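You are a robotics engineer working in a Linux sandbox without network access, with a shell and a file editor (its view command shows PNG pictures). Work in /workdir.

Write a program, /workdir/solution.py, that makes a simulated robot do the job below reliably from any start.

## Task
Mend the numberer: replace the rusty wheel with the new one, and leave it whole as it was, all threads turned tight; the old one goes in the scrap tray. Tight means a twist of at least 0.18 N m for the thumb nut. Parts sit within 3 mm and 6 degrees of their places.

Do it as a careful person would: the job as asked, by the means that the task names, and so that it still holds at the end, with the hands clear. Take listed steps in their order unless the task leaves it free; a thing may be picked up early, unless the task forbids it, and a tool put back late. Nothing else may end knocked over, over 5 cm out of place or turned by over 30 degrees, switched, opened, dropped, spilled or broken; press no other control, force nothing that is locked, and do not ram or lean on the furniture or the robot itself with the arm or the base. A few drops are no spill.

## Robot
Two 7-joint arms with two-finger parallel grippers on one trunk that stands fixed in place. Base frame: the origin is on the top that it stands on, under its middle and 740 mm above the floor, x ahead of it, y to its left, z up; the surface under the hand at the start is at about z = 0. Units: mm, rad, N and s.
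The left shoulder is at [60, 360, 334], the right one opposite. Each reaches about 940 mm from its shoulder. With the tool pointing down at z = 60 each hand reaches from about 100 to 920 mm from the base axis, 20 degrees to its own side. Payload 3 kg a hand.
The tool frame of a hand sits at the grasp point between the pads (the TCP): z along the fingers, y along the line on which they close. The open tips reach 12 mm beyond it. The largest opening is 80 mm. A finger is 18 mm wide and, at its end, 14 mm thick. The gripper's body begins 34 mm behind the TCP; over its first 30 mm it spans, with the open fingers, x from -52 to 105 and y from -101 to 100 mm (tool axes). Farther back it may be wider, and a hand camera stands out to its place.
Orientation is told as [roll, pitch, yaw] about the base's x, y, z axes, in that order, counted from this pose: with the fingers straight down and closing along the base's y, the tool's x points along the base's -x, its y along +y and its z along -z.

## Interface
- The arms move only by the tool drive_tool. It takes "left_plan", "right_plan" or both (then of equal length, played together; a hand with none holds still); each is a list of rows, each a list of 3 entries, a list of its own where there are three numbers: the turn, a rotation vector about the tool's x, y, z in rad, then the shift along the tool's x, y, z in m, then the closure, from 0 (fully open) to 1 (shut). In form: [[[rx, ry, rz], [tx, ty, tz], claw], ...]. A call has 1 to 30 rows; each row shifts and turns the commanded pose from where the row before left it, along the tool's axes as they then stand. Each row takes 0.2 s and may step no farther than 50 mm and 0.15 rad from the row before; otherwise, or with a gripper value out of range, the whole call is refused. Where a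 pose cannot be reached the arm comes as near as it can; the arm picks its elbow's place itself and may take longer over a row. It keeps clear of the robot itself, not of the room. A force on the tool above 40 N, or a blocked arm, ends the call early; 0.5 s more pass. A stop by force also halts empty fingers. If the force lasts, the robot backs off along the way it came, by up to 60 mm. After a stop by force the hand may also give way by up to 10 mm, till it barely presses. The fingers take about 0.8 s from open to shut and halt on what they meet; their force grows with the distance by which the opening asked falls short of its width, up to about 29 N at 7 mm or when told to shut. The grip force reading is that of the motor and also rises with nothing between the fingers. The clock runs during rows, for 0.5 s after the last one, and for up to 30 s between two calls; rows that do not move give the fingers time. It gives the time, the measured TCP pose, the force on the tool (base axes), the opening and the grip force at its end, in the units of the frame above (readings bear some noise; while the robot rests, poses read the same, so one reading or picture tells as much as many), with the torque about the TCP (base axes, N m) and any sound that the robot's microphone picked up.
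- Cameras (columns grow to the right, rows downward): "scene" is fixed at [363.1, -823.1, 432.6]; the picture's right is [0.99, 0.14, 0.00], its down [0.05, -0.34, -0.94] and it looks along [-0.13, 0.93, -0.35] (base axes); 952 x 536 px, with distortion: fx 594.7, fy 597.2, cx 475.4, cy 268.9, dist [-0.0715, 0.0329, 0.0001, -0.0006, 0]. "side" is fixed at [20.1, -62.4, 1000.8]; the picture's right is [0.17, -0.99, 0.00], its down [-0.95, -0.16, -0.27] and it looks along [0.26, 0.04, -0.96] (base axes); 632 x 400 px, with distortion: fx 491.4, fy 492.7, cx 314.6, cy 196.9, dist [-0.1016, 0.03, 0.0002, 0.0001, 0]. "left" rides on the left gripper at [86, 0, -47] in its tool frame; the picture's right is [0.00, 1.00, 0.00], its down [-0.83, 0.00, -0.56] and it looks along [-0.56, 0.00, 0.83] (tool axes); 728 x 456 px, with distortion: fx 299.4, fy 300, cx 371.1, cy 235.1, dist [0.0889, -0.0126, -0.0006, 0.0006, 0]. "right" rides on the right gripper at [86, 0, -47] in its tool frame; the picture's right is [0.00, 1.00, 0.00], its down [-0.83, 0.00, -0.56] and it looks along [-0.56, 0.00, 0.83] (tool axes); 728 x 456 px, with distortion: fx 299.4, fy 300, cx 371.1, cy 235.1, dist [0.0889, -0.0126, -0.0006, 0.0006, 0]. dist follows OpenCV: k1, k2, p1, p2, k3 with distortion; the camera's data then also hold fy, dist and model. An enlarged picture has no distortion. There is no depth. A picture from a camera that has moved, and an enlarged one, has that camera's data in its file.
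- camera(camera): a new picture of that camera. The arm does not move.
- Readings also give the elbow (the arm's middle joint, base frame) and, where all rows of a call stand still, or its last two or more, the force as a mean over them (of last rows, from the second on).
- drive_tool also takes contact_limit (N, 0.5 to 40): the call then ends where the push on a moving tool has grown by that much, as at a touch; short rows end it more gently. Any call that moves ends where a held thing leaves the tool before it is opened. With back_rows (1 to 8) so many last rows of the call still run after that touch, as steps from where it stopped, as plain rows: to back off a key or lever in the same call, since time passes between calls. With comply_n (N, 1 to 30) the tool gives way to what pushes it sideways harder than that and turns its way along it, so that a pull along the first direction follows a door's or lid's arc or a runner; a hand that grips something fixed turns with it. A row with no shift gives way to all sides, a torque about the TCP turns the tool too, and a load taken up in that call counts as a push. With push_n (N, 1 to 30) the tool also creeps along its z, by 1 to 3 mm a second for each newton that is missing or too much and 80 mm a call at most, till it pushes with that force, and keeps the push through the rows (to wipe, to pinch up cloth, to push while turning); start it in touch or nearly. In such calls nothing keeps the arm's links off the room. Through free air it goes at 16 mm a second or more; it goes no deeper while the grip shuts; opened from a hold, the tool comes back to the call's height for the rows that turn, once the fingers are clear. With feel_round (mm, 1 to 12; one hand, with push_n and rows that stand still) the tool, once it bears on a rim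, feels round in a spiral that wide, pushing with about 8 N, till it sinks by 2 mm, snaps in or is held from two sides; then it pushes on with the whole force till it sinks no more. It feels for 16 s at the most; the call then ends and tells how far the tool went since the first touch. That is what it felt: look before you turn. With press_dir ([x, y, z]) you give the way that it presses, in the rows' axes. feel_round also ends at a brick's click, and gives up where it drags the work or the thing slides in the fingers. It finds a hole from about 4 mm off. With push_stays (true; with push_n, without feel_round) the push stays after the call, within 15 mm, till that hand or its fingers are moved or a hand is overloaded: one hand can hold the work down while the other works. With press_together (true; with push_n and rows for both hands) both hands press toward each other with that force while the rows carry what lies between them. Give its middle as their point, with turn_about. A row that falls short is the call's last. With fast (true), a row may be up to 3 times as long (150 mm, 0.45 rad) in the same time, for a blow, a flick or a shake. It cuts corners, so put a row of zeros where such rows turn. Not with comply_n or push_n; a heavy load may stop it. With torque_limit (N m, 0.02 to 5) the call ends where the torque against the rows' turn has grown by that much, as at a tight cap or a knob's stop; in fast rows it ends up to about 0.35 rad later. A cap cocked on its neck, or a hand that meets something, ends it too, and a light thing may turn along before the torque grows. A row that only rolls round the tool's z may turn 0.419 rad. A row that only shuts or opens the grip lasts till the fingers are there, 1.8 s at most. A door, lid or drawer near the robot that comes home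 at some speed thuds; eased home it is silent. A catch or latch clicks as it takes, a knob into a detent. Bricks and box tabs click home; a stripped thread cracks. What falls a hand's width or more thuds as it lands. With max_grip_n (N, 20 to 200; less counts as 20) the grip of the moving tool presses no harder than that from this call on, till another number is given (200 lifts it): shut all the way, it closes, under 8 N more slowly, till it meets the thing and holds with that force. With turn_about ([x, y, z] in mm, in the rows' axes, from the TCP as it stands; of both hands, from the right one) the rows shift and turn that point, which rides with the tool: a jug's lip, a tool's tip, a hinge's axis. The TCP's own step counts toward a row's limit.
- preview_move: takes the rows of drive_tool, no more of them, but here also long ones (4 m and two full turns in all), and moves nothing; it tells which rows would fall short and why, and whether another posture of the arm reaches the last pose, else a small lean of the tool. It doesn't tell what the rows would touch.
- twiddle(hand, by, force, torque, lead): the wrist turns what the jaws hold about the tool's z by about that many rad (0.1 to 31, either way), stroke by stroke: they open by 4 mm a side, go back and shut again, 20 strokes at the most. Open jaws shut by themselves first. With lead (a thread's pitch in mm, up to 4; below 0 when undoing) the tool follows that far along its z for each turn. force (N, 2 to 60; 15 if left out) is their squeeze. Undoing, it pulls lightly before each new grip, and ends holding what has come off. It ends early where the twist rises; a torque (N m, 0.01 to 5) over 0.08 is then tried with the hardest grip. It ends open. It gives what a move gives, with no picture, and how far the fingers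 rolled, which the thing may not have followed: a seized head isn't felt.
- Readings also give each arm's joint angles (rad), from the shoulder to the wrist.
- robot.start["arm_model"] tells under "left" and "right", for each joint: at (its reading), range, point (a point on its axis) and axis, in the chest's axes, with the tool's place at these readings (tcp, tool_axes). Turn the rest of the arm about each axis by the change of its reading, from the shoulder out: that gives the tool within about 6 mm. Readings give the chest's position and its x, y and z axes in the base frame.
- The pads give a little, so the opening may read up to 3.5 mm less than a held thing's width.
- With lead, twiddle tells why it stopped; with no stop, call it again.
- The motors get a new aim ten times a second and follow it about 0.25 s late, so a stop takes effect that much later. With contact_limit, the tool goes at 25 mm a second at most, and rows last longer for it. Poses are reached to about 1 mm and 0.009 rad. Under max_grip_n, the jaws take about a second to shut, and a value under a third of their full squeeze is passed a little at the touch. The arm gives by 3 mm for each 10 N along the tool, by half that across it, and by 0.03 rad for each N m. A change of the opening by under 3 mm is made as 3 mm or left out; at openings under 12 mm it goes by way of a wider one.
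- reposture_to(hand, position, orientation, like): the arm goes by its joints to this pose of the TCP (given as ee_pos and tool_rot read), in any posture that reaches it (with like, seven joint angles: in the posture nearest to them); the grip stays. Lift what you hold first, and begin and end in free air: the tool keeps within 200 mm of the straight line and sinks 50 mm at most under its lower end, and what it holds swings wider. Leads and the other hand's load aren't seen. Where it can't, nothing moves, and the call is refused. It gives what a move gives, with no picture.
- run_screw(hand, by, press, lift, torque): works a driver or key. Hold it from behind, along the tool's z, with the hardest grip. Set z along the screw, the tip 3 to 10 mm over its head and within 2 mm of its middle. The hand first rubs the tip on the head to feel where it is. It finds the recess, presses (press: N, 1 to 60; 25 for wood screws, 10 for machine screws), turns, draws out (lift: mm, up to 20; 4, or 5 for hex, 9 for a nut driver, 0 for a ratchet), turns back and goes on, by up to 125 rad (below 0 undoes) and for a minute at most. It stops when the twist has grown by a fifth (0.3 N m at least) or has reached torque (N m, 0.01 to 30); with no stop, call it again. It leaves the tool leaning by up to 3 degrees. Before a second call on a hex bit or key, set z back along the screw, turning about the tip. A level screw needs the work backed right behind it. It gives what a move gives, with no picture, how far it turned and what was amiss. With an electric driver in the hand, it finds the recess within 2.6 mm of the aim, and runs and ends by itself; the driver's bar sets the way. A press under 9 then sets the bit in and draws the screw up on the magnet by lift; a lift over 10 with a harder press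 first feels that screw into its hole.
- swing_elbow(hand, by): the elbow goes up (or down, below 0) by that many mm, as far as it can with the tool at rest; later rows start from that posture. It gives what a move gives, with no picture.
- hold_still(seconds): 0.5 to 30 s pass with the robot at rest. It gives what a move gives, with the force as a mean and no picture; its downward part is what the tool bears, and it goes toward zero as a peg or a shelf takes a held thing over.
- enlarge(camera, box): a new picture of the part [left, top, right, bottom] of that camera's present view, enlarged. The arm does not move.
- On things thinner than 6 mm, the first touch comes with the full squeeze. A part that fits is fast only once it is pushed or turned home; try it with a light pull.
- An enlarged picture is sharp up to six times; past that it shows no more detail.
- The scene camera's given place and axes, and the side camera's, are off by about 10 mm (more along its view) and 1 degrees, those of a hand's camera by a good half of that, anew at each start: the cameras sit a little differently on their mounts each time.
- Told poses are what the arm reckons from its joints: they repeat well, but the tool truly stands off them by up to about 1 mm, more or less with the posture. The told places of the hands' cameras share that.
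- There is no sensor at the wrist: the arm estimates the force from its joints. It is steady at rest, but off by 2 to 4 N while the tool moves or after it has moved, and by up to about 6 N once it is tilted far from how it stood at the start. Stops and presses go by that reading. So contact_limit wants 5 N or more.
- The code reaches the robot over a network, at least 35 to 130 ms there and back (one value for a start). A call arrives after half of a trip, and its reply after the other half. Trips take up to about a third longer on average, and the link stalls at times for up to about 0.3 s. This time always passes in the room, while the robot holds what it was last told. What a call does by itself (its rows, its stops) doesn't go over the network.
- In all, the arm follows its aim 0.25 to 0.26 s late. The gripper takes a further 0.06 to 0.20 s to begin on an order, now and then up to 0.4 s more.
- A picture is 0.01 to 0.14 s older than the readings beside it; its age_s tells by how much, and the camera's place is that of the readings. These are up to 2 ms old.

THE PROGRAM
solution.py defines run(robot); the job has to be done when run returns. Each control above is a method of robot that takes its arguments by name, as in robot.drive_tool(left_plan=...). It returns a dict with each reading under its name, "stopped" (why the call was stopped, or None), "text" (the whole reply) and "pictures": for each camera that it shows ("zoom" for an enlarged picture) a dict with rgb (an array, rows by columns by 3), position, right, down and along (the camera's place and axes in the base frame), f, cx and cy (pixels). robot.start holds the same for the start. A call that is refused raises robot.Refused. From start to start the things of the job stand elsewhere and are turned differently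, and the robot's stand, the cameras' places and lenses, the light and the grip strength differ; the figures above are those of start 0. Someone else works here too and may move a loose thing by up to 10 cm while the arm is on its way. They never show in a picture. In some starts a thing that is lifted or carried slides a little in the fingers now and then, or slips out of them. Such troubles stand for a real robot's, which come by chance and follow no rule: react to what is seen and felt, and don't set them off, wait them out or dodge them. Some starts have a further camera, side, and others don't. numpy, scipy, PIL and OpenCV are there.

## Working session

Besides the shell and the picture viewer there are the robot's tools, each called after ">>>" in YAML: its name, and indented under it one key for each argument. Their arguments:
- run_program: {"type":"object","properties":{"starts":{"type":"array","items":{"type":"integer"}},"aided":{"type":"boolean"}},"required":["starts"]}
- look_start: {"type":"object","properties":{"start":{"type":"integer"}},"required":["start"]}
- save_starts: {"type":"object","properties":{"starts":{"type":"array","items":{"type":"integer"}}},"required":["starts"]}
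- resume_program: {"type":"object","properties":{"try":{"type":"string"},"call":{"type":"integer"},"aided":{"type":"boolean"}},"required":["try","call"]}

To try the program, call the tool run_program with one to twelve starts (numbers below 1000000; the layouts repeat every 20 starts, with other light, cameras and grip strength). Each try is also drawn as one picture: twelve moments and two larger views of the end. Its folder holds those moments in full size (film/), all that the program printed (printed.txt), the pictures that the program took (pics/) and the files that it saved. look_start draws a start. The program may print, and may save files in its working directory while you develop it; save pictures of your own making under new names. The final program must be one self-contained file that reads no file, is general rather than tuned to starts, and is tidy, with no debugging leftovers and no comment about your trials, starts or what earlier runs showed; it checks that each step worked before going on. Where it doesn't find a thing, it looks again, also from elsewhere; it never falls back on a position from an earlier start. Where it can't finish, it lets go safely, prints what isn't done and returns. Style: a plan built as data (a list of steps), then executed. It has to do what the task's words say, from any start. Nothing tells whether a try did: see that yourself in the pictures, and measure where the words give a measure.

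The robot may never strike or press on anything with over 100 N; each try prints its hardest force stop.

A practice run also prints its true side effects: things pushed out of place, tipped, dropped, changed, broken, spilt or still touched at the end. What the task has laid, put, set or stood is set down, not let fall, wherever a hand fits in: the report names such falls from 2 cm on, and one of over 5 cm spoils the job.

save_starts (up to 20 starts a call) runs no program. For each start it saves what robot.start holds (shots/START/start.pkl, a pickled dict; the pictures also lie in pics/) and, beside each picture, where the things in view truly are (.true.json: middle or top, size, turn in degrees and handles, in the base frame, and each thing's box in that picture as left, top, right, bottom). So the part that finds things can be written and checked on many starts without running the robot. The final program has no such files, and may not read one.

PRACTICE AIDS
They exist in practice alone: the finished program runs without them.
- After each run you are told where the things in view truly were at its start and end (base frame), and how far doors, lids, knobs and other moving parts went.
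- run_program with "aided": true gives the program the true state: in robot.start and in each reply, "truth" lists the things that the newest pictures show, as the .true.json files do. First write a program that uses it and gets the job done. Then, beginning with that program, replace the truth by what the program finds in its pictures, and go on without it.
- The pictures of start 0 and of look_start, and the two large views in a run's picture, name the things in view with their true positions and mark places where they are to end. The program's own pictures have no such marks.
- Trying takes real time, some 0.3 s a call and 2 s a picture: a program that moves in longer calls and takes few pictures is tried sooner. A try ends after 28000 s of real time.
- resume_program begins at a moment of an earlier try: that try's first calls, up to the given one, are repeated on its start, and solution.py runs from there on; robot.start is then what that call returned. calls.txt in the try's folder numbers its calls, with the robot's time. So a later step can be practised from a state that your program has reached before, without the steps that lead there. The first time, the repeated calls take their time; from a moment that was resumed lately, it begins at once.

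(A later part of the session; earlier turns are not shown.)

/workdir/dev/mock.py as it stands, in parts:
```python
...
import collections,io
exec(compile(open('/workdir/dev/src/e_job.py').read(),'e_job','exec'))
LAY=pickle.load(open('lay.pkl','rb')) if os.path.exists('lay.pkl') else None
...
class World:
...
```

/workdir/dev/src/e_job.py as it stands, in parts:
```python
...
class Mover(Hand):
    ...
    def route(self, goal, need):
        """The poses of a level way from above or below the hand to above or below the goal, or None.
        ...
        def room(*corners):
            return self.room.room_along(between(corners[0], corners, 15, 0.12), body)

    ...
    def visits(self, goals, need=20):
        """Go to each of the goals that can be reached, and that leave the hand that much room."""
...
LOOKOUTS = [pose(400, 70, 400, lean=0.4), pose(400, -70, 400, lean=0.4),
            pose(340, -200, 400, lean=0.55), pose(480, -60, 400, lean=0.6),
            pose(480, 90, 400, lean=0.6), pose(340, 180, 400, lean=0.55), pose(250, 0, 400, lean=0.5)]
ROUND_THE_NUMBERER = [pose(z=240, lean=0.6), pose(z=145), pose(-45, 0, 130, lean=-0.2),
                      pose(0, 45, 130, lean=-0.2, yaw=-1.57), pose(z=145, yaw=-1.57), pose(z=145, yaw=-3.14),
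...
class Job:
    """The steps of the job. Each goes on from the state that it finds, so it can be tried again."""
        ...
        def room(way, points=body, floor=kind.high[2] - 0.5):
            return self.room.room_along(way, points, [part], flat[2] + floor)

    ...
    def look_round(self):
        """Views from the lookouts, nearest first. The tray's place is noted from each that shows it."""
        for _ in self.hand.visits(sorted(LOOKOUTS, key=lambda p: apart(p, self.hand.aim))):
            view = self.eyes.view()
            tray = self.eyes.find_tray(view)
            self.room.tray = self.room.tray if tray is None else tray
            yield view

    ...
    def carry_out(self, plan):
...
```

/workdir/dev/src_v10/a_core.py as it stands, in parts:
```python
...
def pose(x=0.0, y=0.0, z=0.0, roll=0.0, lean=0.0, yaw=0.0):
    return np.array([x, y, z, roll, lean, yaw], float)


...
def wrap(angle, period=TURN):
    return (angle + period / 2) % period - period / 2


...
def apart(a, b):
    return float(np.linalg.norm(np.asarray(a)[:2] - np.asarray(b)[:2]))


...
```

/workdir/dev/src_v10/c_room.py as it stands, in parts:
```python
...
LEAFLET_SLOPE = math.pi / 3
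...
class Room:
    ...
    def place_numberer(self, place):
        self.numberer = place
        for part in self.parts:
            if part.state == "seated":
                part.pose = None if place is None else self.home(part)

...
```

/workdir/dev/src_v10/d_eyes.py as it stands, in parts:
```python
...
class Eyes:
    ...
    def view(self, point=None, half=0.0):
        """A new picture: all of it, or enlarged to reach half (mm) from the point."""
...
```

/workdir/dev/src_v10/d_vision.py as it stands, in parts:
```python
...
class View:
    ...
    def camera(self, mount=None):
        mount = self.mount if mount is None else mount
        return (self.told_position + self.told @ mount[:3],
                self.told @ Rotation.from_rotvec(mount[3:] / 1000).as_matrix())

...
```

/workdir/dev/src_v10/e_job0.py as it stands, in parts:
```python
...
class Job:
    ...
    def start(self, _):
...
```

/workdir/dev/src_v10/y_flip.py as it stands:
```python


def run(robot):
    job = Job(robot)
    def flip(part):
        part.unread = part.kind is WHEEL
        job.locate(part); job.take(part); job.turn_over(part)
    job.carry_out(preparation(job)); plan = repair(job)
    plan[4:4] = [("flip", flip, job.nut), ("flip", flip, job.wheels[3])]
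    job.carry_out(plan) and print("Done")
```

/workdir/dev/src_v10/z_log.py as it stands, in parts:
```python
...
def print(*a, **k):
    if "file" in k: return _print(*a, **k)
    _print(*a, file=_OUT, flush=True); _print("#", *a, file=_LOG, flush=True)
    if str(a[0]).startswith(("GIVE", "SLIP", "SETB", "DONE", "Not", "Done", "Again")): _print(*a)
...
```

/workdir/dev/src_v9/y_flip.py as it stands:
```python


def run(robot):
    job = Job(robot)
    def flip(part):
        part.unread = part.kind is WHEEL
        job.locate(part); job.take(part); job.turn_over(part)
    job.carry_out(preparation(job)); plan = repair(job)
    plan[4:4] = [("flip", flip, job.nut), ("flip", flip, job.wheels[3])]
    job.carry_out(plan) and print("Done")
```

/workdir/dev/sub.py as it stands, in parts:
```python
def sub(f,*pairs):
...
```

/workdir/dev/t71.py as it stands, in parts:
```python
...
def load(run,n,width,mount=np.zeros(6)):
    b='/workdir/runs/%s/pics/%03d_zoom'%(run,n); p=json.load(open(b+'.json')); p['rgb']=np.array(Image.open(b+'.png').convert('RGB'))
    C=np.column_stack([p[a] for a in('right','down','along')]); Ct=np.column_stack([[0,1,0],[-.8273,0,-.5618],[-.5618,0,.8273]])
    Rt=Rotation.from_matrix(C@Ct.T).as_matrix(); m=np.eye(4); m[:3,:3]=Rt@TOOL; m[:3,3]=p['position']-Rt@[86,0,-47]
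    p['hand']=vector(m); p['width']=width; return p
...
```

```bash
cd /workdir; sed -n 205,222p runs/044_start112/calls.txt; ls shots | head -50; grep -n "mount\b" dev/t7*.py | head -5; grep -n "rust_limit" dev/*.py | head
```

```text
205 442.9 s reposture_to
206 444.3 s reposture_to
207 445.7 s drive_tool
208 445.9 s enlarge
209 451.1 s drive_tool
210 454.3 s drive_tool
211 455.7 s drive_tool
212 456.6 s drive_tool
213 457.6 s reposture_to
214 458.6 s reposture_to
215 459.6 s reposture_to
216 460.6 s reposture_to
217 461.8 s reposture_to
218 462.9 s reposture_to
219 463.1 s enlarge
220 464.2 s enlarge
221 467.5 s reposture_to
222 468.7 s reposture_to
0
1
10
11
12
13
14
15
16
17
18
19
2
3
4
5
6
7
8
9
dev/t71.py:4:def load(run,n,width,mount=np.zeros(6)):
dev/t72.py:7:        if not [t for t in p['truth'] if 'tray' in t['name']] or 'mount' not in p: continue
dev/t72.py:8:        v=view(p,p['mount']); red=is_red(v); s=v.silhouette(red); T=ttray([p])
dev/t76.py:9:    E=calib(run,pose(285,-25),ns[3:11]); print(E.mount,E.room.numberer); np.save('m112.npy',E.mount)
dev/final_v1.py:809:        self.mount, self.rust_limit = np.zeros(6), None
dev/final_v1.py:921:        self.rust_limit = (most + second) / 2
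dev/final_v1.py:923:            wheel.rusty = level > self.rust_limit
dev/final_v1.py:938:        return (rust > self.rust_limit) == part.rusty and all(np.linalg.norm((p.pose - place)[:3]) > 10 for p in others)
dev/t59.py:4:    p=load('/workdir/runs/%s/p%03d.pkl'%(run,k)); part=Part('x',kind,None,'lost'); E=FakeEyes(Room([part]),p['mount']); E.rust_limit=.3; v=E.use(p); t=time.time()
dev/t61.py:4:    kind=WHEEL;p=load('/workdir/runs/%s/p%03d.pkl'%(run,k)); part=Part('x',kind,None,'lost'); E=FakeEyes(Room([part]),p['mount']); E.rust_limit=.3; v=E.use(p); t=time.time()
dev/t62.py:8:            p=load('/workdir/runs/039_start0/p%03d.pkl'%int(m[1])); part=Part('x',WHEEL,None,'lost'); R=Room([part]); R.tray=pose(368,188,yaw=2.08); E=FakeEyes(R,p['mount']); E.rust_limit=.3; v=E.use(p)
dev/t65.py:18:    E=FakeEyes(R,p['mount']); E.rust_limit=.45; v=E.use(p); g=pose(*q[:3],yaw=q[3])
dev/t76.py:10:    room=E.room; E.rust_limit=.3
```

>>> save_starts:
  starts: [112]

```text
shots/112: start.pkl, pics/000_scene.true.json, pics/000_right.true.json, pics/000_left.true.json, pics/000_side.true.json
```

```bash
cd /workdir/dev; cat > src/y_resume.py <<'E'


def run(robot):
    s0 = _pk.load(open("/workdir/shots/112/start.pkl", "rb")) if False else None
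    r = robot.camera(camera="left")
    print("GIVE keys", [k for k in robot.start if k.startswith(("arm", "chest"))])
    robot.start.update(r)
    job = Job(robot); room = job.room; h = job.hand
    job.eyes.mount = np.array([-4.44, 4.39, 3.07, 3.24, 6.44, -7.18]); job.eyes.rust_limit = .3
    h.aim[5] = h.mid_yaw + wrap(h.aim[5] - h.mid_yaw); h.opening = 58
    room.place_numberer(pose(285.15, -25.32)); room.tray = pose(413, 299, yaw=1.36)
    room.leaflet = (pose(363.9, 86.55, 0, 0, -LEAFLET_SLOPE, .23), (-8, -430, -400), (310, 60, 0))
    job.spare.seat = job.wheels[2].seat; job.wheels[2].rusty = True; job.wheels[2].state = "scrapped"; job.wheels[2].pose = pose(410, 300, 4)
    for p in (job.wheels[3], job.wheels[4], job.bridge, job.nut): p.state = "lost"; p.pose = None
    T = {}
    for _ in h.visits(LOOKOUTS[:2]):
        job.eyes.view()
        for t in _TRUTH[0]:
            if "centre" in t: T[tuple(np.round(t["centre"]))] = t
    W = [job.wheels[3], job.wheels[4]]
    for c, t in T.items():
        print("GIVE", t["name"], c)
        if c[2] > 20 or c[0] < 100 or "rusty" in t["name"] or "tray" in t["name"]: continue
        p = job.bridge if "bridge" in t["name"] else job.nut if "nut" in t["name"] else W.pop()
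        p.state = "loose"; p.pose = pose(c[0] - 21 * (p is job.bridge), c[1])
    job.spare.state = "loose"; job.spare.pose = pose(150.3, -209.8, yaw=-.06); job.spare.unread = True
    job.carry_out([("new", job.fit, job.spare)]) and print("Done")
E
./build.sh z_log.py y_resume.py
```

```text
1773 /workdir/solution.py
```

>>> resume_program:
  try: "044_start112"
  call: 219
  aided: true

```text
start 112: the program ran to its end; ended at 628 s after 123 calls; force stops 0; side effects: none; picture: runs/051_start112/film.png
truly, at the start (base frame, mm): wheel middle [285.0, -25.0, 36.0], turned -90.0 degrees; wheel middle [285.0, -25.0, 48.0], turned -90.0 degrees; wheel middle [150.0, -210.0, 6.0], turned 15.0 degrees; wheel middle [285.0, -25.0, 72.0], turned -90.0 degrees; wheel middle [285.0, -25.0, 84.0], turned -90.0 degrees; brass bridge middle [306.0, -25.0, 96.0], turned -90.0 degrees; thumb nut middle [285.0, -25.0, 108.0], turned -90.0 degrees; rusty wheel middle [285.0, -25.0, 60.0], turned -90.0 degrees; scrap tray top [413.0, 299.0, 4.0], turned -102.0 degrees; numberer leaflet middle [511.0, -110.0, 133.0], turned -77.0 degrees; scrap tray middle [413.0, 299.0, 16.0], turned -102.0 degrees
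truly, at the end (base frame, mm): wheel middle [285.0, -25.0, 36.0], turned -90.0 degrees; wheel middle [285.0, -25.0, 48.0], turned -90.0 degrees; wheel middle [285.0, -26.0, 60.0], turned -90.0 degrees; wheel middle [160.0, 174.0, 6.0], turned -18.0 degrees; wheel middle [260.0, 150.0, 6.0], turned -90.0 degrees; brass bridge middle [360.0, -275.0, 5.0], turned -90.0 degrees; thumb nut middle [335.0, -175.0, 9.0], turned -94.0 degrees; rusty wheel middle [414.0, 300.0, 10.0], turned -7.0 degrees; scrap tray top [413.0, 299.0, 4.0], turned -102.0 degrees; numberer leaflet middle [511.0, -110.0, 133.0], turned -77.0 degrees; scrap tray middle [413.0, 299.0, 16.0], turned -102.0 degrees
GIVE keys ['chest position', 'chest axes', 'arm_model']
GIVE wheel (np.float64(285.0), np.float64(-25.0), np.float64(36.0))
GIVE wheel (np.float64(285.0), np.float64(-25.0), np.float64(48.0))
GIVE wheel (np.float64(64.0), np.float64(-187.0), np.float64(6.0))
GIVE wheel (np.float64(160.0), np.float64(174.0), np.float64(6.0))
GIVE wheel (np.float64(260.0), np.float64(150.0), np.float64(6.0))
GIVE brass bridge (np.float64(360.0), np.float64(-275.0), np.float64(5.0))
GIVE thumb nut (np.float64(335.0), np.float64(-175.0), np.float64(9.0))
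GIVE rusty wheel (np.float64(414.0), np.float64(300.0), np.float64(10.0))
GIVE numberer leaflet (np.float64(511.0), np.float64(-110.0), np.float64(133.0))
Again, as the new wheel is not where it was.
Done
```

```bash
cd /workdir/dev; ./build.sh z_log.py y_flip.py; grep -v "^   pic" ../runs/051_start112/out.txt | cut -c1-150 | tail -32
```

```text
1756 /workdir/solution.py
GIVE rusty wheel (np.float64(414.0), np.float64(300.0), np.float64(10.0))
GIVE numberer leaflet (np.float64(511.0), np.float64(-110.0), np.float64(133.0))
STEP fit ('new wheel', 'loose', 'unread') 471.7
STEP locate ('new wheel', 'loose', 'unread') 471.7
STEP pick ('new wheel', 'loose', 'unread') 471.7
   fit [ 154.36 -213.44    0.01   -0.     -0.      0.15] 0.03  from [ 150.3  -209.8     0.     -0.06]
    fit_tipped (array([  81.16, -249.71,   26.33,    2.18,   -0.24,   -3.09]), np.float64(0.22977500372371606))
Again, as the new wheel is not where it was.
STEP back_off 487.1
STEP fit ('new wheel', 'lost', 'unread') 492.9
STEP locate ('new wheel', 'lost', 'unread') 492.9
    find_tray None
   fit [  65.02 -186.77   -0.03    0.     -0.      0.12] 0.88  from [  63. -186.    0.    0.]
STEP pick ('new wheel', 'loose', 'unread') 506.8
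   fit [  64.17 -186.68    0.08   -0.     -0.      0.12] 0.93  from [  65.02 -186.77    0.      0.12]
STEP park ('new wheel', 'held', 'unread') 529.6
   digits 0 0 [0. 0.]
   in_hand True [-0.25 -0.22 -0.19 -0.22  0.44  0.13] unread
   fit [ 235.55 -175.75    0.12   -0.      0.      2.51] 0.94  from [ 235.   -175.      0.      2.51]
STEP pick ('new wheel', 'loose', 'unread') 553.7
   fit [ 234.6  -174.59   -0.61   -0.     -0.      2.51] 0.87  from [ 235.55 -175.75    0.      2.51]
STEP park ('new wheel', 'held', 'unread') 574.4
   digits 2 2 [0.46 0.83]
   in_hand True [  0.95   0.38  -0.18  -0.18   0.54 286.51] 
   fit [ 234.73 -175.31   -0.05   -0.      0.      1.89] 0.91  from [ 235.   -175.      0.      1.88]
STEP pick ('new wheel', 'loose', '') 584.9
   fit [ 235.34 -174.88   -0.31   -0.      0.      1.88] 0.94  from [ 234.73 -175.31    0.      1.89]
   in_hand True [-0.34  0.21 -0.27 -0.41  0.22  0.15] 
STEP slip_on ('new wheel', 'held', '') 614.1
    slip_on True
   fit [285.17 -25.43  54.21   0.    -0.    -3.13] 0.83  from [285.15 -25.32  54.    -3.14]
Done
```

>>> run_program:
  starts: [4,7,12]
  aided: true

```text
start 4: the program ran to its end; ended at 1401 s after 780 calls; force stops 0; side effects: none; picture: runs/052_start4/film.png
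truly, at the start (base frame, mm): wheel middle [335.0, -75.0, 36.0], turned -90.0 degrees; wheel middle [335.0, -75.0, 48.0], turned -90.0 degrees; wheel middle [159.0, -87.0, 6.0], turned -33.0 degrees; wheel middle [335.0, -75.0, 72.0], turned -90.0 degrees; wheel middle [335.0, -75.0, 84.0], turned -90.0 degrees; brass bridge middle [356.0, -75.0, 96.0], turned -90.0 degrees; thumb nut middle [335.0, -75.0, 108.0], turned -90.0 degrees; rusty wheel middle [335.0, -75.0, 60.0], turned -90.0 degrees; scrap tray top [253.0, 229.0, 4.0], turned -118.0 degrees; numberer leaflet middle [585.0, -65.0, 133.0], turned -81.0 degrees
truly, at the end (base frame, mm): wheel middle [335.0, -75.0, 36.0], turned -90.0 degrees; wheel middle [335.0, -75.0, 48.0], turned -90.0 degrees; wheel middle [335.0, -75.0, 60.0], turned -90.0 degrees; wheel middle [335.0, -75.0, 72.0], turned -90.0 degrees; wheel middle [335.0, -76.0, 84.0], turned -90.0 degrees; brass bridge middle [356.0, -75.0, 96.0], turned -90.0 degrees; thumb nut middle [335.0, -75.0, 108.0], turned -164.0 degrees; rusty wheel middle [262.0, 221.0, 10.0], turned -7.0 degrees; scrap tray top [253.0, 229.0, 4.0], turned -118.0 degrees; numberer leaflet middle [585.0, -65.0, 133.0], turned -81.0 degrees; scrap tray middle [253.0, 229.0, 16.0], turned -118.0 degrees
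Again, as the thumb nut has left the fingers.
Again, as the wheel 4 is not where it was.
Again, as the wheel 4 has left the fingers.
Done

start 7: the program ran to its end; ended at 1606 s after 882 calls; force stops 0; side effects: none; picture: runs/052_start7/film.png
truly, at the start (base frame, mm): wheel middle [335.0, -75.0, 36.0], turned -90.0 degrees; wheel middle [335.0, -75.0, 48.0], turned -90.0 degrees; wheel middle [270.0, -228.0, 6.0], turned 45.0 degrees; wheel middle [335.0, -75.0, 72.0], turned -90.0 degrees; wheel middle [335.0, -75.0, 84.0], turned -90.0 degrees; brass bridge middle [356.0, -75.0, 96.0], turned -90.0 degrees; thumb nut middle [335.0, -75.0, 108.0], turned -90.0 degrees; rusty wheel middle [335.0, -75.0, 60.0], turned -90.0 degrees; scrap tray top [217.0, 212.0, 4.0], turned -87.0 degrees; numberer leaflet middle [571.0, -116.0, 133.0], turned -95.0 degrees
truly, at the end (base frame, mm): wheel middle [335.0, -75.0, 36.0], turned -90.0 degrees; wheel middle [335.0, -75.0, 48.0], turned -90.0 degrees; wheel middle [335.0, -75.0, 60.0], turned -90.0 degrees; wheel middle [335.0, -75.0, 72.0], turned -90.0 degrees; wheel middle [335.0, -75.0, 84.0], turned -90.0 degrees; brass bridge middle [355.0, -75.0, 96.0], turned -90.0 degrees; thumb nut middle [335.0, -75.0, 108.0], turned -133.0 degrees; rusty wheel middle [230.0, 213.0, 10.0], turned 22.0 degrees; scrap tray top [217.0, 212.0, 4.0], turned -87.0 degrees; numberer leaflet middle [571.0, -116.0, 133.0], turned -95.0 degrees; scrap tray middle [217.0, 212.0, 16.0], turned -87.0 degrees
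Again, as the new wheel has left the fingers.
Again, as the wheel 4 has left the fingers.
Again, as the wheel 4 has left the fingers.
Again, as the bridge has left the fingers.
Done

start 12: the program ran to its end; ended at 1294 s after 721 calls; force stops 0; side effects: none; picture: runs/052_start12/film.png
truly, at the start (base frame, mm): wheel middle [285.0, -25.0, 36.0], turned -90.0 degrees; wheel middle [285.0, -25.0, 48.0], turned -90.0 degrees; wheel middle [150.0, -210.0, 6.0], turned 15.0 degrees; wheel middle [285.0, -25.0, 72.0], turned -90.0 degrees; wheel middle [285.0, -25.0, 84.0], turned -90.0 degrees; brass bridge middle [306.0, -25.0, 96.0], turned -90.0 degrees; thumb nut middle [285.0, -25.0, 108.0], turned -90.0 degrees; rusty wheel middle [285.0, -25.0, 60.0], turned -90.0 degrees; scrap tray top [413.0, 299.0, 4.0], turned -102.0 degrees; numberer leaflet middle [511.0, -110.0, 133.0], turned -77.0 degrees; scrap tray middle [413.0, 299.0, 16.0], turned -102.0 degrees
truly, at the end (base frame, mm): wheel middle [285.0, -25.0, 36.0], turned -90.0 degrees; wheel middle [285.0, -25.0, 48.0], turned -90.0 degrees; wheel middle [285.0, -25.0, 60.0], turned -90.0 degrees; wheel middle [285.0, -25.0, 72.0], turned -90.0 degrees; wheel middle [285.0, -25.0, 84.0], turned -90.0 degrees; brass bridge middle [306.0, -25.0, 96.0], turned -90.0 degrees; thumb nut middle [285.0, -25.0, 108.0], turned 7.0 degrees; scrap tray top [413.0, 299.0, 4.0], turned -102.0 degrees; numberer leaflet middle [511.0, -110.0, 133.0], turned -77.0 degrees; scrap tray middle [413.0, 299.0, 16.0], turned -102.0 degrees
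Done
```

```bash
cd /workdir/dev; ./build.sh z_log.py y_tip.py
```

```text
1769 /workdir/solution.py
```

>>> run_program:
  starts: [1,8,12]
  aided: true

```text
start 1: the program ran to its end; ended at 1061 s after 472 calls; force stops 0; side effects: none; picture: runs/053_start1/film.png
truly, at the start (base frame, mm): wheel middle [335.0, -75.0, 36.0], turned -90.0 degrees; wheel middle [335.0, -75.0, 48.0], turned -90.0 degrees; wheel middle [179.0, -102.0, 6.0], turned -23.0 degrees; wheel middle [335.0, -75.0, 72.0], turned -90.0 degrees; wheel middle [335.0, -75.0, 84.0], turned -90.0 degrees; brass bridge middle [356.0, -75.0, 96.0], turned -90.0 degrees; thumb nut middle [335.0, -75.0, 108.0], turned -90.0 degrees; rusty wheel middle [335.0, -75.0, 60.0], turned -90.0 degrees; scrap tray top [398.0, 217.0, 4.0], turned -128.0 degrees; numberer leaflet middle [615.0, 9.0, 133.0], turned -91.0 degrees; scrap tray middle [398.0, 217.0, 16.0], turned -128.0 degrees
truly, at the end (base frame, mm): 
Again, as the wheel 5 is not where it was.
Again: tilt wheel 5 [185.51 123.23   0.     0.    -0.     0.07]
Again: tilt wheel 4 [472.9  136.74   0.    -0.     0.     0.24]
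Again, as the bridge has left the fingers.
Again: tilt bridge [ 414.52 -299.12    0.      0.     -0.      0.01]
Again: tilt thumb nut [367.91 -10.21  13.51   1.6   -0.03   3.03]
Done

start 8: the program ran to its end; ended at 1056 s after 577 calls; force stops 1, the hardest at 40 N; side effects: none; picture: runs/053_start8/film.png
truly, at the start (base frame, mm): wheel middle [285.0, -75.0, 36.0], turned -90.0 degrees; wheel middle [285.0, -75.0, 48.0], turned -90.0 degrees; wheel middle [298.0, -181.0, 6.0], turned 133.0 degrees; wheel middle [285.0, -75.0, 72.0], turned -90.0 degrees; wheel middle [285.0, -75.0, 84.0], turned -90.0 degrees; brass bridge middle [306.0, -75.0, 96.0], turned -90.0 degrees; thumb nut middle [285.0, -75.0, 108.0], turned -90.0 degrees; rusty wheel middle [285.0, -75.0, 60.0], turned -90.0 degrees; scrap tray top [247.0, 258.0, 4.0], turned -93.0 degrees; numberer leaflet middle [569.0, -19.0, 133.0], turned -88.0 degrees
truly, at the end (base frame, mm): wheel middle [285.0, -75.0, 36.0], turned -90.0 degrees; wheel middle [285.0, -75.0, 48.0], turned -90.0 degrees; wheel middle [298.0, -185.0, 6.0], turned 133.0 degrees; wheel middle [260.0, 100.0, 6.0], turned -91.0 degrees; wheel middle [210.0, -175.0, 6.0], turned -162.0 degrees; brass bridge middle [385.0, -299.0, 5.0], turned -90.0 degrees; thumb nut middle [384.0, -200.0, 9.0], turned -121.0 degrees; rusty wheel middle [285.0, -75.0, 60.0], turned -90.0 degrees; scrap tray top [247.0, 258.0, 4.0], turned -93.0 degrees; numberer leaflet middle [569.0, -19.0, 133.0], turned -88.0 degrees
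Again: tilt wheel 5 [ 304.73 -134.59   10.97    0.59   -0.17    0.25]
Again, as the wheel 4 has left the fingers.
Again: tilt wheel 4 [387.65  72.54   0.     0.    -0.     0.02]
Again: tilt bridge [301.8   13.93   4.64   0.01  -0.33  -1.57]
Again, as the bridge has left the fingers.
Again: tilt bridge [ 348.51 -256.1    13.53    1.56   -0.     -0.11]
Again: tilt thumb nut [270.02 -20.32   7.81   0.92  -0.05  -3.18]
Done

start 12: the program ran to its end; ended at 4783 s after 1412 calls; force stops 1, the hardest at 40 N; side effects: none; picture: runs/053_start12/film.png
truly, at the start (base frame, mm): wheel middle [285.0, -25.0, 36.0], turned -90.0 degrees; wheel middle [285.0, -25.0, 48.0], turned -90.0 degrees; wheel middle [150.0, -210.0, 6.0], turned 15.0 degrees; wheel middle [285.0, -25.0, 72.0], turned -90.0 degrees; wheel middle [285.0, -25.0, 84.0], turned -90.0 degrees; brass bridge middle [306.0, -25.0, 96.0], turned -90.0 degrees; thumb nut middle [285.0, -25.0, 108.0], turned -90.0 degrees; rusty wheel middle [285.0, -25.0, 60.0], turned -90.0 degrees; scrap tray top [413.0, 299.0, 4.0], turned -102.0 degrees; numberer leaflet middle [511.0, -110.0, 133.0], turned -77.0 degrees; scrap tray middle [413.0, 299.0, 16.0], turned -102.0 degrees
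truly, at the end (base frame, mm): wheel middle [285.0, -25.0, 36.0], turned -90.0 degrees; wheel middle [285.0, -25.0, 48.0], turned -90.0 degrees; wheel middle [150.0, -210.0, 6.0], turned 15.0 degrees; wheel middle [284.0, -350.0, 6.0], turned 54.0 degrees; brass bridge middle [360.0, -275.0, 5.0], turned -90.0 degrees; thumb nut middle [335.0, -175.0, 9.0], turned -92.0 degrees; rusty wheel middle [285.0, -25.0, 60.0], turned -90.0 degrees; scrap tray top [413.0, 299.0, 4.0], turned -102.0 degrees; scrap tray middle [413.0, 299.0, 16.0], turned -102.0 degrees
Again: tilt wheel 5 [304.99 -85.79   7.87   0.38   0.47  -0.85]
Again, as the wheel 4 is not in sight.
Again, as the wheel 4 is not in sight.
Again, as the wheel 4 is not in sight.
Again, as the wheel 4 is not in sight.
Again, as the wheel 4 is not in sight.
Again, as the wheel 4 is not in sight.
Again, as the wheel 4 is not in sight.
Again, as the wheel 4 is not in sight.
Again, as the wheel 4 is not in sight.
Again, as the wheel 4 is not in sight.
Again, as the wheel 4 is not in sight.
Again, as the wheel 4 is not in sight.
Not done, as the wheel 4 is not in sight: lean; lean; lean
```

```bash
cd /workdir/runs; for s in 8 12; do echo == $s; grep -n -i "force on the tool\( is\| rose\| was\| above\|  \)\|40 N\|overload\|blocked" 053_start$s/moves.txt | grep -v "changed by" | cut -c1-420; done; grep -v "^   pic" 053_start12/out.txt | grep -n "STEP\|Again" | head -60 | cut -c1-150
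```

```text
== 8
335:581.0 drive ['push_n', 'press_dir'] [ 389.3  -129.3    24.2     0.      0.      0.03] err [0. 0. 0.] [0. 0. 0.] F [-1.0, 0.2, 1.4] w 0.0 E [205. 150. 537.] Q [ 0.96  0.64  0.02  2.03 -0.02  0.47  1.02] stopped in row 4 (left hand): the force on the tool passed its limit at 40 N (the readings are from after the stop); the commanded pose is now the mea  
== 12
298:498.6 drive ['push_n', 'press_dir'] [ 306.1  -104.8    24.3     0.      0.     -3.88] err [0. 0. 0.] [0. 0. 0.] F [-0.1, 2.3, 3.6] w 0.0 E [170. 157. 565.] Q [ 1.07  0.53  0.01  2.27 -0.02  0.34 -2.79] stopped in row 3 (left hand): the force on the tool passed its limit at 40 N (the readings are from after the stop); the commanded pose is now the mea  
1:STEP survey 14.0
4:STEP inspect 17.1
11:STEP locate ('new wheel', 'lost', '') 70.1
14:STEP lay_aside ('thumb nut', 'seated', '') 72.7
15:STEP locate ('thumb nut', 'seated', '') 72.7
16:STEP lift_off ('thumb nut', 'seated', '') 72.7
17:STEP twirl 88.3
19:STEP park ('thumb nut', 'held', '') 276.3
23:STEP lay_aside ('bridge', 'seated', '') 288.1
24:STEP locate ('bridge', 'seated', '') 288.1
25:STEP lift_off ('bridge', 'seated', '') 288.1
26:STEP park ('bridge', 'held', '') 305.6
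29:STEP lay_aside ('wheel 5', 'seated', '') 320.0
30:STEP locate ('wheel 5', 'seated', '') 320.0
31:STEP lift_off ('wheel 5', 'seated', '') 320.0
32:STEP park ('wheel 5', 'held', '') 339.2
35:STEP lay_aside ('wheel 4', 'seated', '') 351.1
36:STEP locate ('wheel 4', 'seated', '') 351.1
37:STEP lift_off ('wheel 4', 'seated', '') 351.1
38:STEP park ('wheel 4', 'held', '') 366.8
41:STEP pick ('wheel 5', 'loose', '') 381.7
43:STEP locate ('wheel 5', 'lost', '') 411.7
47:Again: tilt wheel 5 [304.99 -85.79   7.87   0.38   0.47  -0.85]
48:STEP pick ('wheel 5', 'loose', 'unread') 423.1
49:STEP drag_clear ('wheel 5', 'loose', 'unread') 432.8
50:STEP locate ('wheel 5', 'lost', 'unread') 455.1
54:STEP drag_clear ('wheel 5', 'loose', 'unread') 468.1
55:STEP locate ('wheel 5', 'lost', 'unread') 500.3
59:STEP drag_clear ('wheel 5', 'loose', 'unread') 522.4
60:STEP locate ('wheel 5', 'lost', 'unread') 545.1
65:STEP park ('wheel 5', 'held', 'unread') 586.1
69:STEP pick ('wheel 4', 'loose', '') 605.1
71:STEP locate ('wheel 4', 'lost', '') 635.7
179:Again, as the wheel 4 is not in sight.
180:STEP back_off 924.0
181:STEP locate ('wheel 4', 'lost', 'unread') 924.0
289:Again, as the wheel 4 is not in sight.
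290:STEP back_off 1293.3
291:STEP locate ('wheel 4', 'lost', 'unread') 1374.2
399:Again, as the wheel 4 is not in sight.
400:STEP back_off 1649.9
401:STEP locate ('wheel 4', 'lost', 'unread') 1717.5
509:Again, as the wheel 4 is not in sight.
510:STEP back_off 2001.7
511:STEP locate ('wheel 5', 'loose', '') 2001.7
513:STEP locate ('bridge', 'loose', '') 2082.9
516:STEP locate ('thumb nut', 'loose', '') 2094.6
518:STEP locate ('new wheel', 'loose', 'unread') 2104.7
519:STEP locate ('wheel 4', 'lost', 'unread') 2111.3
627:Again, as the wheel 4 is not in sight.
628:STEP back_off 2367.5
629:STEP locate ('wheel 4', 'lost', 'unread') 2428.8
737:Again, as the wheel 4 is not in sight.
738:STEP back_off 2688.8
739:STEP locate ('wheel 4', 'lost', 'unread') 2765.7
847:Again, as the wheel 4 is not in sight.
848:STEP back_off 3050.1
849:STEP locate ('wheel 4', 'lost', 'unread') 3127.6
957:Again, as the wheel 4 is not in sight.
958:STEP back_off 3406.5
```

View /workdir/runs/053_start12/film.png

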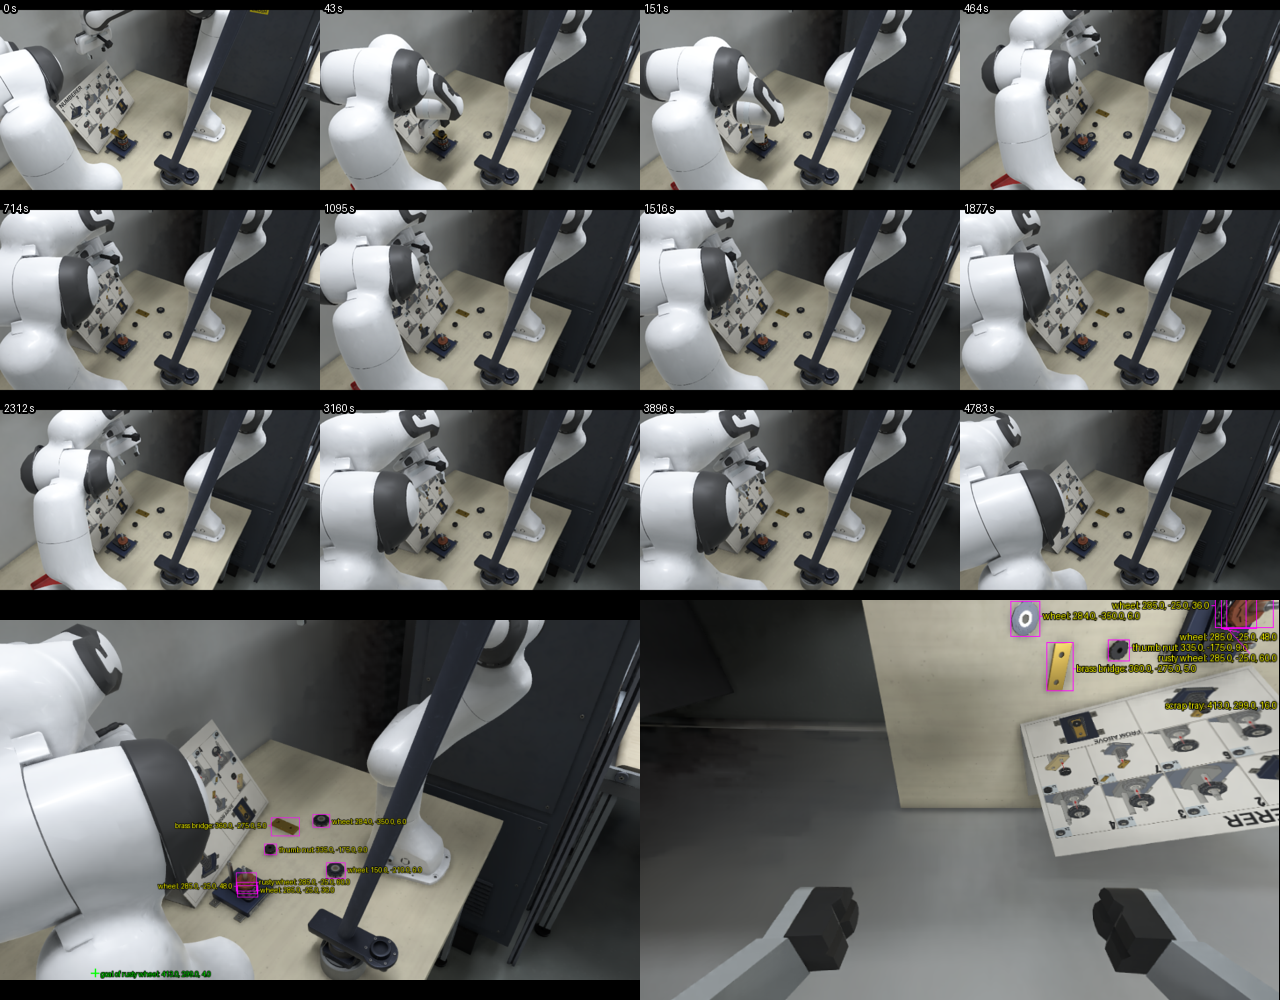

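```bash
cd /workdir/runs; python - <<'E'
import pickle,glob,numpy as np
seen={}
for f in sorted(glob.glob('053_start12/p*.pkl'))[:120]:
    p=pickle.load(open(f,'rb'))
    for t in p['truth']:
        if 'centre' in t and t['name']=='wheel':
            k=(tuple(np.round(np.array(t['centre'])/4)*4),t['tilt'])
            if k not in seen: seen[k]=1; print(f,p['tag'],p['clock'],t['centre'],t['tilt'])
E
sed -n 286,300p 053_start12/moves.txt | cut -c1-260; echo; sed -n 322,337p 053_start8/moves.txt | cut -c1-260; grep -n "^6[23][0-9]\." 053_start12/moves.txt | cut -c1-400 | sed 's/ E \[.*Q \[[^]]*\]//' | tail -6
```

```text
053_start12/p000.pkl survey 14.8 [285.0, -25.0, 36.0] 0
053_start12/p000.pkl survey 14.8 [285.0, -25.0, 48.0] 0
053_start12/p000.pkl survey 14.8 [150.0, -210.0, 6.0] 0
053_start12/p000.pkl survey 14.8 [285.0, -25.0, 72.0] 0
053_start12/p000.pkl survey 14.8 [285.0, -25.0, 84.0] 0
053_start12/p019.pkl in_hand 339.2 [284.0, -25.0, 143.0] 0
053_start12/p020.pkl sight 351.1 [310.0, 150.0, 6.0] 0
053_start12/p022.pkl sight 381.7 [185.0, 125.0, 6.0] 0
053_start12/p024.pkl look_round 423.1 [304.0, -89.0, 18.0] 35
053_start12/p026.pkl look_round 464.5 [305.0, -103.0, 6.0] 0
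053_start12/p030.pkl look_round 554.5 [299.0, -123.0, 6.0] 0
053_start12/p033.pkl in_hand 586.1 [298.0, -123.0, 46.0] 0
053_start12/p034.pkl sight 605.1 [284.0, -350.0, 6.0] 0
053_start12/p036.pkl on_spindle 642.0 [336.0, 299.0, 22.0] 90
483.2 reposture [] [ 322.77 -151.6   400.      0.      0.28   -1.94] err [0.33 0.4  0.2 ] [2. 4. 1.] F [0.6, 1.4, 0.0] w 0.0 E [117. 237. 631.] Q [ 1.09  0.17  0.08  1.65 -0.21  1.52 -0.74]   
484.4 reposture [] [ 319.33 -141.92  400.      0.      0.22   -2.33] err [0.47 0.02 0.3 ] [ 2.  3. -3.] F [1.3, 1.2, 0.4] w 0.0 E [102. 267. 644.] Q [ 1.06  0.07  0.11  1.8  -0.22  1.37 -1.11]   
485.8 reposture [] [ 315.88 -132.24  400.      0.      0.16   -2.72] err [ 0.42 -0.36  0.  ] [ 3.  4. -2.] F [0.7, 2.7, 1.1] w 0.0 E [ 91. 291. 652.] Q [ 1.03 -0.02  0.11  1.92 -0.18  1.24 -1.52]   
487.1 reposture [] [ 312.44 -122.56  400.      0.      0.11   -3.11] err [-0.34 -0.24  0.3 ] [5. 0. 0.] F [0.8, 0.4, -1.2] w 0.0 E [ 83. 307. 656.] Q [ 1.02 -0.08  0.1   2.   -0.1   1.18 -1.95]   
488.4 reposture [] [ 308.99 -112.88  400.      0.      0.06   -3.49] err [ 0.31  0.08 -0.2 ] [ 0.  2. -5.] F [1.4, 1.0, 0.9] w 0.0 E [ 80. 315. 657.] Q [ 1.02 -0.1   0.07  2.03 -0.03  1.18 -2.39]   
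489.7 reposture [] [ 305.55 -103.2   400.      0.      0.     -3.88] err [-0.55 -0.1   0.1 ] [ 0.  0. -6.] F [1.7, 0.8, 0.4] w 0.0 E [ 80. 318. 657.] Q [ 1.03 -0.11  0.05  2.02  0.01  1.23 -2.81]   
490.7 reposture [] [ 305.55 -103.2   333.33    0.      0.     -3.88] err [0.25 0.   0.57] [ 0.  0. -2.] F [0.6, 2.3, 1.4] w 0.0 E [ 87. 306. 655.] Q [ 1.02 -0.07  0.06  2.15  0.01  1.06 -2.81]   
491.7 reposture [] [ 305.55 -103.2   266.67    0.      0.     -3.88] err [-0.25  0.    0.33] [ 0.  0. -2.] F [-2.0, 0.3, 2.1] w 0.0 E [100. 285. 649.] Q [ 1.01  0.01  0.07  2.24  0.    0.9  -2.8 ]   
492.6 reposture [] [ 305.55 -103.2   200.      0.      0.     -3.88] err [ 0.35 -0.2  -0.3 ] [ 0. -2. -2.] F [0.1, 1.2, 1.0] w 0.0 E [118. 256. 638.] Q [ 1.    0.12  0.08  2.29 -0.01  0.73 -2.79]   
494.2 drive [] [ 305.55 -103.2    64.81    0.      0.     -3.88] err [-0.05  0.    0.39] [ 0. -2. -4.] F [0.0, 2.1, 2.4] w 0.0 E [160. 182. 589.] Q [ 1.04  0.42  0.03  2.3  -0.03  0.42 -2.78]   
494.9 drive [] [ 305.55 -103.2    39.81    0.      0.     -3.88] err [-0.25  0.1   0.39] [ 2.  0. -2.] F [0.4, -0.6, 0.1] w 0.0 E [164. 166. 575.] Q [ 1.07  0.48  0.01  2.29 -0.01  0.37 -2.79]   
497.5 drive ['contact_limit'] [ 305.55 -103.2    24.22    0.      0.     -3.88] err [ 0.35 -0.3  -0.02] [ 0.  0. -2.] F [0.0, 3.6, 1.0] w 0.0 E [170. 158. 566.] Q [ 1.07  0.53  0.01  2.27 -0.02  0.34 -2.79] stopped in row 10 (left hand): the force on the tool 
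498.6 drive ['push_n', 'press_dir'] [ 306.1  -104.8    24.3     0.      0.     -3.88] err [0. 0. 0.] [0. 0. 0.] F [-0.1, 2.3, 3.6] w 0.0 E [170. 157. 565.] Q [ 1.07  0.53  0.01  2.27 -0.02  0.34 -2.79] stopped in row 3 (left hand): the force on the tool passed
500.3 drive [] [ 306.1  -104.8    74.81    0.      0.     -3.88] err [ 0.2   0.8  -0.41] [0. 2. 0.] F [-0.5, 1.7, 0.3] w 0.0 E [157. 187. 593.] Q [ 1.05  0.4   0.03  2.3  -0.03  0.44 -2.78]   
# STEP locate ('wheel 5', 'lost', 'unread') 500.3

#     fit_tipped (array([ 379.17, -127.85,    9.85,    0.45,   -0.14,    1.61]), np.float64(0.9361978738929441))
#     drag_clear True
563.7 drive [] [400.  -70.  400.    0.    0.4   0. ] err [ 0.1 -0.1 -0.1] [-3.  3.  0.] F [0.1, 0.1, 0.8] w 58.4 E [146. 270. 636.] Q [ 0.84  0.14 -0.04  1.7   0.29  1.59  0.76]   
# STEP drag_clear ('wheel 5', 'loose', 'unread') 563.7
565.2 drive [] [400.  -70.  400.    0.    0.4   0. ] err [ 0.1  0.  -0.1] [-3.  3.  0.] F [0.1, 0.1, 0.7] w 0.0 E [146. 270. 636.] Q [ 0.84  0.14 -0.04  1.7   0.29  1.59  0.76]   
569.3 reposture [] [390.89 -99.26 400.     0.     0.2    0.02] err [-0.29 -0.24 -0.3 ] [ 4. -1. -0.] F [-0.3, 3.1, 0.5] w 0.0 E [130. 273. 641.] Q [ 0.9   0.09 -0.01  1.76  0.16  1.42  0.88]   
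570.3 reposture [] [ 381.79 -128.51  400.      0.      0.      0.03] err [0.01 0.71 0.  ] [2. 3. 0.] F [0.1, 1.2, 0.8] w 0.0 E [119. 272. 643.] Q [0.96 0.07 0.03 1.8  0.   1.27 1.02]   
571.3 reposture [] [ 381.79 -128.51  333.33    0.      0.      0.03] err [ 0.71 -0.19 -0.43] [0. 3. 0.] F [1.5, -0.3, 1.8] w 0.0 E [126. 263. 639.] Q [ 0.95  0.11  0.04  1.92 -0.    1.11  1.02]   
572.2 reposture [] [ 381.79 -128.51  266.67    0.      0.      0.03] err [0.41 0.21 0.43] [0. 3. 0.] F [-0.1, -2.0, 1.7] w 0.0 E [138. 247. 630.] Q [ 0.94  0.18  0.05  2.01 -0.01  0.95  1.03]   
573.2 reposture [] [ 381.79 -128.51  200.      0.      0.      0.03] err [-0.39 -0.39 -0.2 ] [2. 3. 0.] F [0.8, -0.1, 1.1] w 0.0 E [154. 224. 616.] Q [ 0.94  0.27  0.05  2.07 -0.02  0.8   1.03]   
574.6 drive [] [ 381.79 -128.51   80.48    0.      0.      0.03] err [-0.09 -0.49  0.02] [0. 3. 0.] F [-1.1, 0.1, 0.2] w 0.0 E [186. 173. 570.] Q [ 0.97  0.51  0.02  2.08 -0.01  0.56  1.03]   
575.3 drive [] [ 381.79 -128.51   55.48    0.      0.      0.03] err [ 0.21 -0.49  0.22] [2. 3. 0.] F [-1.3, 0.0, -1.5] w 0.0 E [194. 163. 558.] Q [ 0.97  0.56  0.02  2.07 -0.01  0.51  1.03]   
579.7 drive ['contact_limit'] [ 381.79 -128.51   24.2     0.      0.      0.03] err [0.71 0.11 0.  ] [0. 3. 0.] F [-1.1, 0.6, 1.6] w 0.0 E [203. 150. 539.] Q [ 0.97  0.64  0.02  2.05 -0.02  0.46  1.03] stopped in row 18 (left hand): the force on the tool chang
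581.0 drive ['push_n', 'press_dir'] [ 389.3  -129.3    24.2     0.      0.      0.03] err [0. 0. 0.] [0. 0. 0.] F [-1.0, 0.2, 1.4] w 0.0 E [205. 150. 537.] Q [ 0.96  0.64  0.02  2.03 -0.02  0.47  1.02] stopped in row 4 (left hand): the force on the tool passed
583.0 drive [] [ 389.3  -129.3    90.48    0.      0.      0.03] err [-1.3   0.2  -0.08] [0. 0. 0.] F [0.7, -0.4, 1.0] w 0.0 E [186. 177. 574.] Q [ 0.96  0.49  0.02  2.07 -0.01  0.58  1.02]   
# STEP locate ('wheel 5', 'lost', 'unread') 583.0
412:634.5 drive [] [351.78 296.39  52.41  -0.     0.66  -1.58] err [-0.58  0.01 -0.41] [-2. -0. -2.] F [-2.4, 2.7, 1.5] w 58.4   
413:635.7 drive [] [351.78 296.39  87.41  -0.     0.66  -1.58] err [-0.68  0.11 -0.11] [ 0. -2. -2.] F [-3.2, 2.6, -1.6] w 58.4   
415:636.9 drive [] [351.78 296.39 165.    -0.     0.66  -1.58] err [-0.88  0.51  0.4 ] [ 0. -2. -4.] F [-2.9, 3.3, -0.7] w 58.4   
416:637.9 reposture [] [338.42 232.14 165.    -0.     0.63  -1.39] err [-0.62 -0.34  0.4 ] [ 7. -1.  5.] F [-2.0, 4.0, 1.2] w 58.4   
417:639.0 reposture [] [325.07 167.88 165.    -0.     0.6   -1.19] err [-0.77  0.02  0.  ] [5. 3. 3.] F [-2.6, 2.8, 2.6] w 58.4   
418:639.9 reposture [] [311.71 103.63 165.    -0.     0.56  -0.99] err [-0.11 -0.43  0.1 ] [7. 3. 5.] F [-2.4, 2.5, 2.6] w 58.4   
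```

```bash
cd /workdir/runs; n=$(grep -n "STEP locate ('wheel 4', 'lost', '')" 053_start12/out.txt | head -1 | cut -d: -f1); sed -n "$n,$((n+165))p" 053_start12/out.txt | grep -v "fit_tipped" | grep -v "search" | cut -c1-130 | awk '!/from \[ *(303|285|413|302|412)/' | head -60
```

```text
STEP locate ('wheel 4', 'lost', '') 635.7
   pic 36 on_spindle
   pic 37 look_round
    find_tray None
   fit [350.56 325.57  -0.01  -0.     0.     0.31] 0.18  from [339. 303.   0.   0.]
   fit [ 106.77 -310.28    0.01   -0.     -0.      0.35] 0.09  from [ 126. -300.    0.    0.]
   fit [355.7  246.17  -0.     0.    -0.     0.16] 0.16  from [366. 228.   0.   0.]
   fit [  64.58 -287.07    0.      0.     -0.     -0.1 ] 0.07  from [  90. -273.    0.    0.]
   fit [ 120.19 -417.55    0.      0.      0.      0.31] 0.0  from [ 138. -444.    0.    0.]
   fit [ 71.04 287.94   0.     0.     0.     0.18] 0.14  from [ 90. 276.   0.   0.]
   pic 48 look_round
    find_tray [413.57 301.02   0.     0.     0.     1.36]
   fit [334.26 309.22   0.01  -0.    -0.     0.06] 0.22  from [333. 309.   0.   0.]
   fit [ 117.71 -392.18    0.      0.     -0.      0.01] 0.0  from [ 138. -420.    0.    0.]
   fit [358.22 246.37   0.01  -0.    -0.    -0.  ] 0.13  from [369. 225.   0.   0.]
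   fit [ 119.03 -324.15    0.01   -0.     -0.      0.  ] 0.08  from [ 129. -306.    0.    0.]
   fit [440.24 245.12   0.01   0.     0.     0.42] 0.0  from [423. 216.   0.   0.]
   fit [449.31 245.49   0.     0.    -0.     0.23] 0.0  from [477. 246.   0.   0.]
   pic 59 look_round
    find_tray [413.87 301.49   0.    -0.     0.     1.36]
   fit [336.31 300.53  -0.    -0.    -0.     0.02] 0.17  from [333. 297.   0.   0.]
   fit [ 118.82 -320.21    0.02    0.     -0.      0.  ] 0.08  from [ 129. -306.    0.    0.]
   fit [ 344.6  -267.95   -0.      0.      0.     -0.01] 0.0  from [ 351. -249.    0.    0.]
   fit [ 127.47 -425.31   -0.      0.      0.      0.31] 0.0  from [ 141. -417.    0.    0.]
   fit [ 124.92 -330.31   -0.     -0.     -0.      0.49] 0.1  from [ 144. -351.    0.    0.]
   pic 70 look_round
    find_tray None
   fit [353.57 318.18  -0.01   0.     0.     0.47] 0.0  from [333. 309.   0.   0.]
   fit [ 112.86 -438.23    0.      0.      0.      0.31] 0.0  from [ 138. -420.    0.    0.]
   fit [441.25 223.28   0.01  -0.     0.     0.16] 0.15  from [420. 216.   0.   0.]
   fit [357.61 239.34  -0.     0.     0.     0.47] 0.12  from [378. 225.   0.   0.]
   fit [ 68.34 264.79   0.01   0.    -0.     0.44] 0.13  from [ 93. 276.   0.   0.]
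   fit [ 110.16 -316.35    0.      0.      0.      0.16] 0.09  from [ 129. -300.    0.    0.]
   pic 81 look_round
    find_tray [414.47 300.44   0.     0.     0.     1.36]
   fit [336.66 295.9   -0.01  -0.     0.     0.14] 0.18  from [333. 297.   0.   0.]
   fit [  96.1  -323.74    0.01   -0.     -0.      0.41] 0.14  from [ 123. -300.    0.    0.]
   fit [  67.96 -264.65    0.02   -0.     -0.      0.18] 0.11  from [  90. -273.    0.    0.]
   fit [ 344.6  -267.07   -0.01    0.     -0.      0.  ] 0.0  from [ 366. -249.    0.    0.]
   fit [ 72.36 280.83  -0.     0.     0.     0.31] 0.17  from [ 90. 273.   0.   0.]
   fit [387.81 357.63   3.99  -0.     0.     1.35] 0.0  from [414.47 300.44   4.     1.36]
Again, as the wheel 4 is not in sight.
STEP back_off 924.0
```

```bash
cd /workdir/dev; python - <<'E'
from sub import sub
sub('e_job.py',("ROUND_THE_NUMBERER = [","ASIDE = [pose(), pose(-100, 50, -40), pose(100, -50, -40)]      # where a part seen edge on shows its face\nROUND_THE_NUMBERER = ["),
('''        """Views from the lookouts, nearest first. The tray's place is noted from each that shows it."""
        for _ in self.hand.visits(sorted(LOOKOUTS, key=lambda p: apart(p, self.hand.aim))):
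''','''        """Views from the lookouts, nearest first, then from beside them. The tray's place is noted on the way."""
        lookouts = sorted(LOOKOUTS, key=lambda p: apart(p, self.hand.aim))
        for _ in self.hand.visits(p + shift for shift in ASIDE for p in lookouts):
'''))
E
./build.sh; cat > t84.py <<'E'
from mock import *
import mock
for k in range(20):
    job=Job(Robot); mock.W=World(job,LAY[k],np.random.default_rng(0),0); room=job.room; L=LAY[k]
    room.place_numberer(L['N']); room.tray=L['tray']; room.leaflet=L['leaflet']; H=job.hand; H.aim=LOOKOUTS[0]; H.w=80
    s=''
    for sh in ASIDE:
        for p in LOOKOUTS:
            r=H.route(p+sh,20); s+='x' if r is not None else '.'
            if r is not None: H.aim=p+sh
        s+=' '
    print(k,s)
E
OMP_NUM_THREADS=1 python t84.py
```

```text
1685 /workdir/solution.py
0 xxx..xx xxxxx.. .....xx 
1 xxxxxxx xxxxx.. xx...xx 
2 xxx..xx xxxxx.. .....xx 
3 xxxxxxx xxxxx.. xx...xx 
4 xxx..xx xxxxx.. .....xx 
5 xxxxxxx xxxxx.. xx...xx 
6 xxx..xx xxxxx.. .....xx 
7 xxx..xx xxxxx.. xx...xx 
8 xxx..xx xxxxx.. .....xx 
9 xxxxxxx xxxxx.. xx...xx 
10 xxx..xx xxxxx.. xx...xx 
11 xxx..xx xxxxxxx xx...xx 
12 xxx..xx xxxxxxx ......x 
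13 xxxxxxx xxxxx.. xx...xx 
14 xxxxxxx xxxxxxx xx...xx 
15 xxxxxxx xxxxxxx xx...xx 
16 xxxxxxx xxxxxxx xx...xx 
17 xxxxxxx xxxxxxx xx...xx 
18 xxxxxxx xxxxx.. xx...xx 
19 xxx..xx xxxxxxx ......x 
```

```bash
cd /workdir/dev; ./build.sh z_log.py y_tip.py
```

```text
1771 /workdir/solution.py
```

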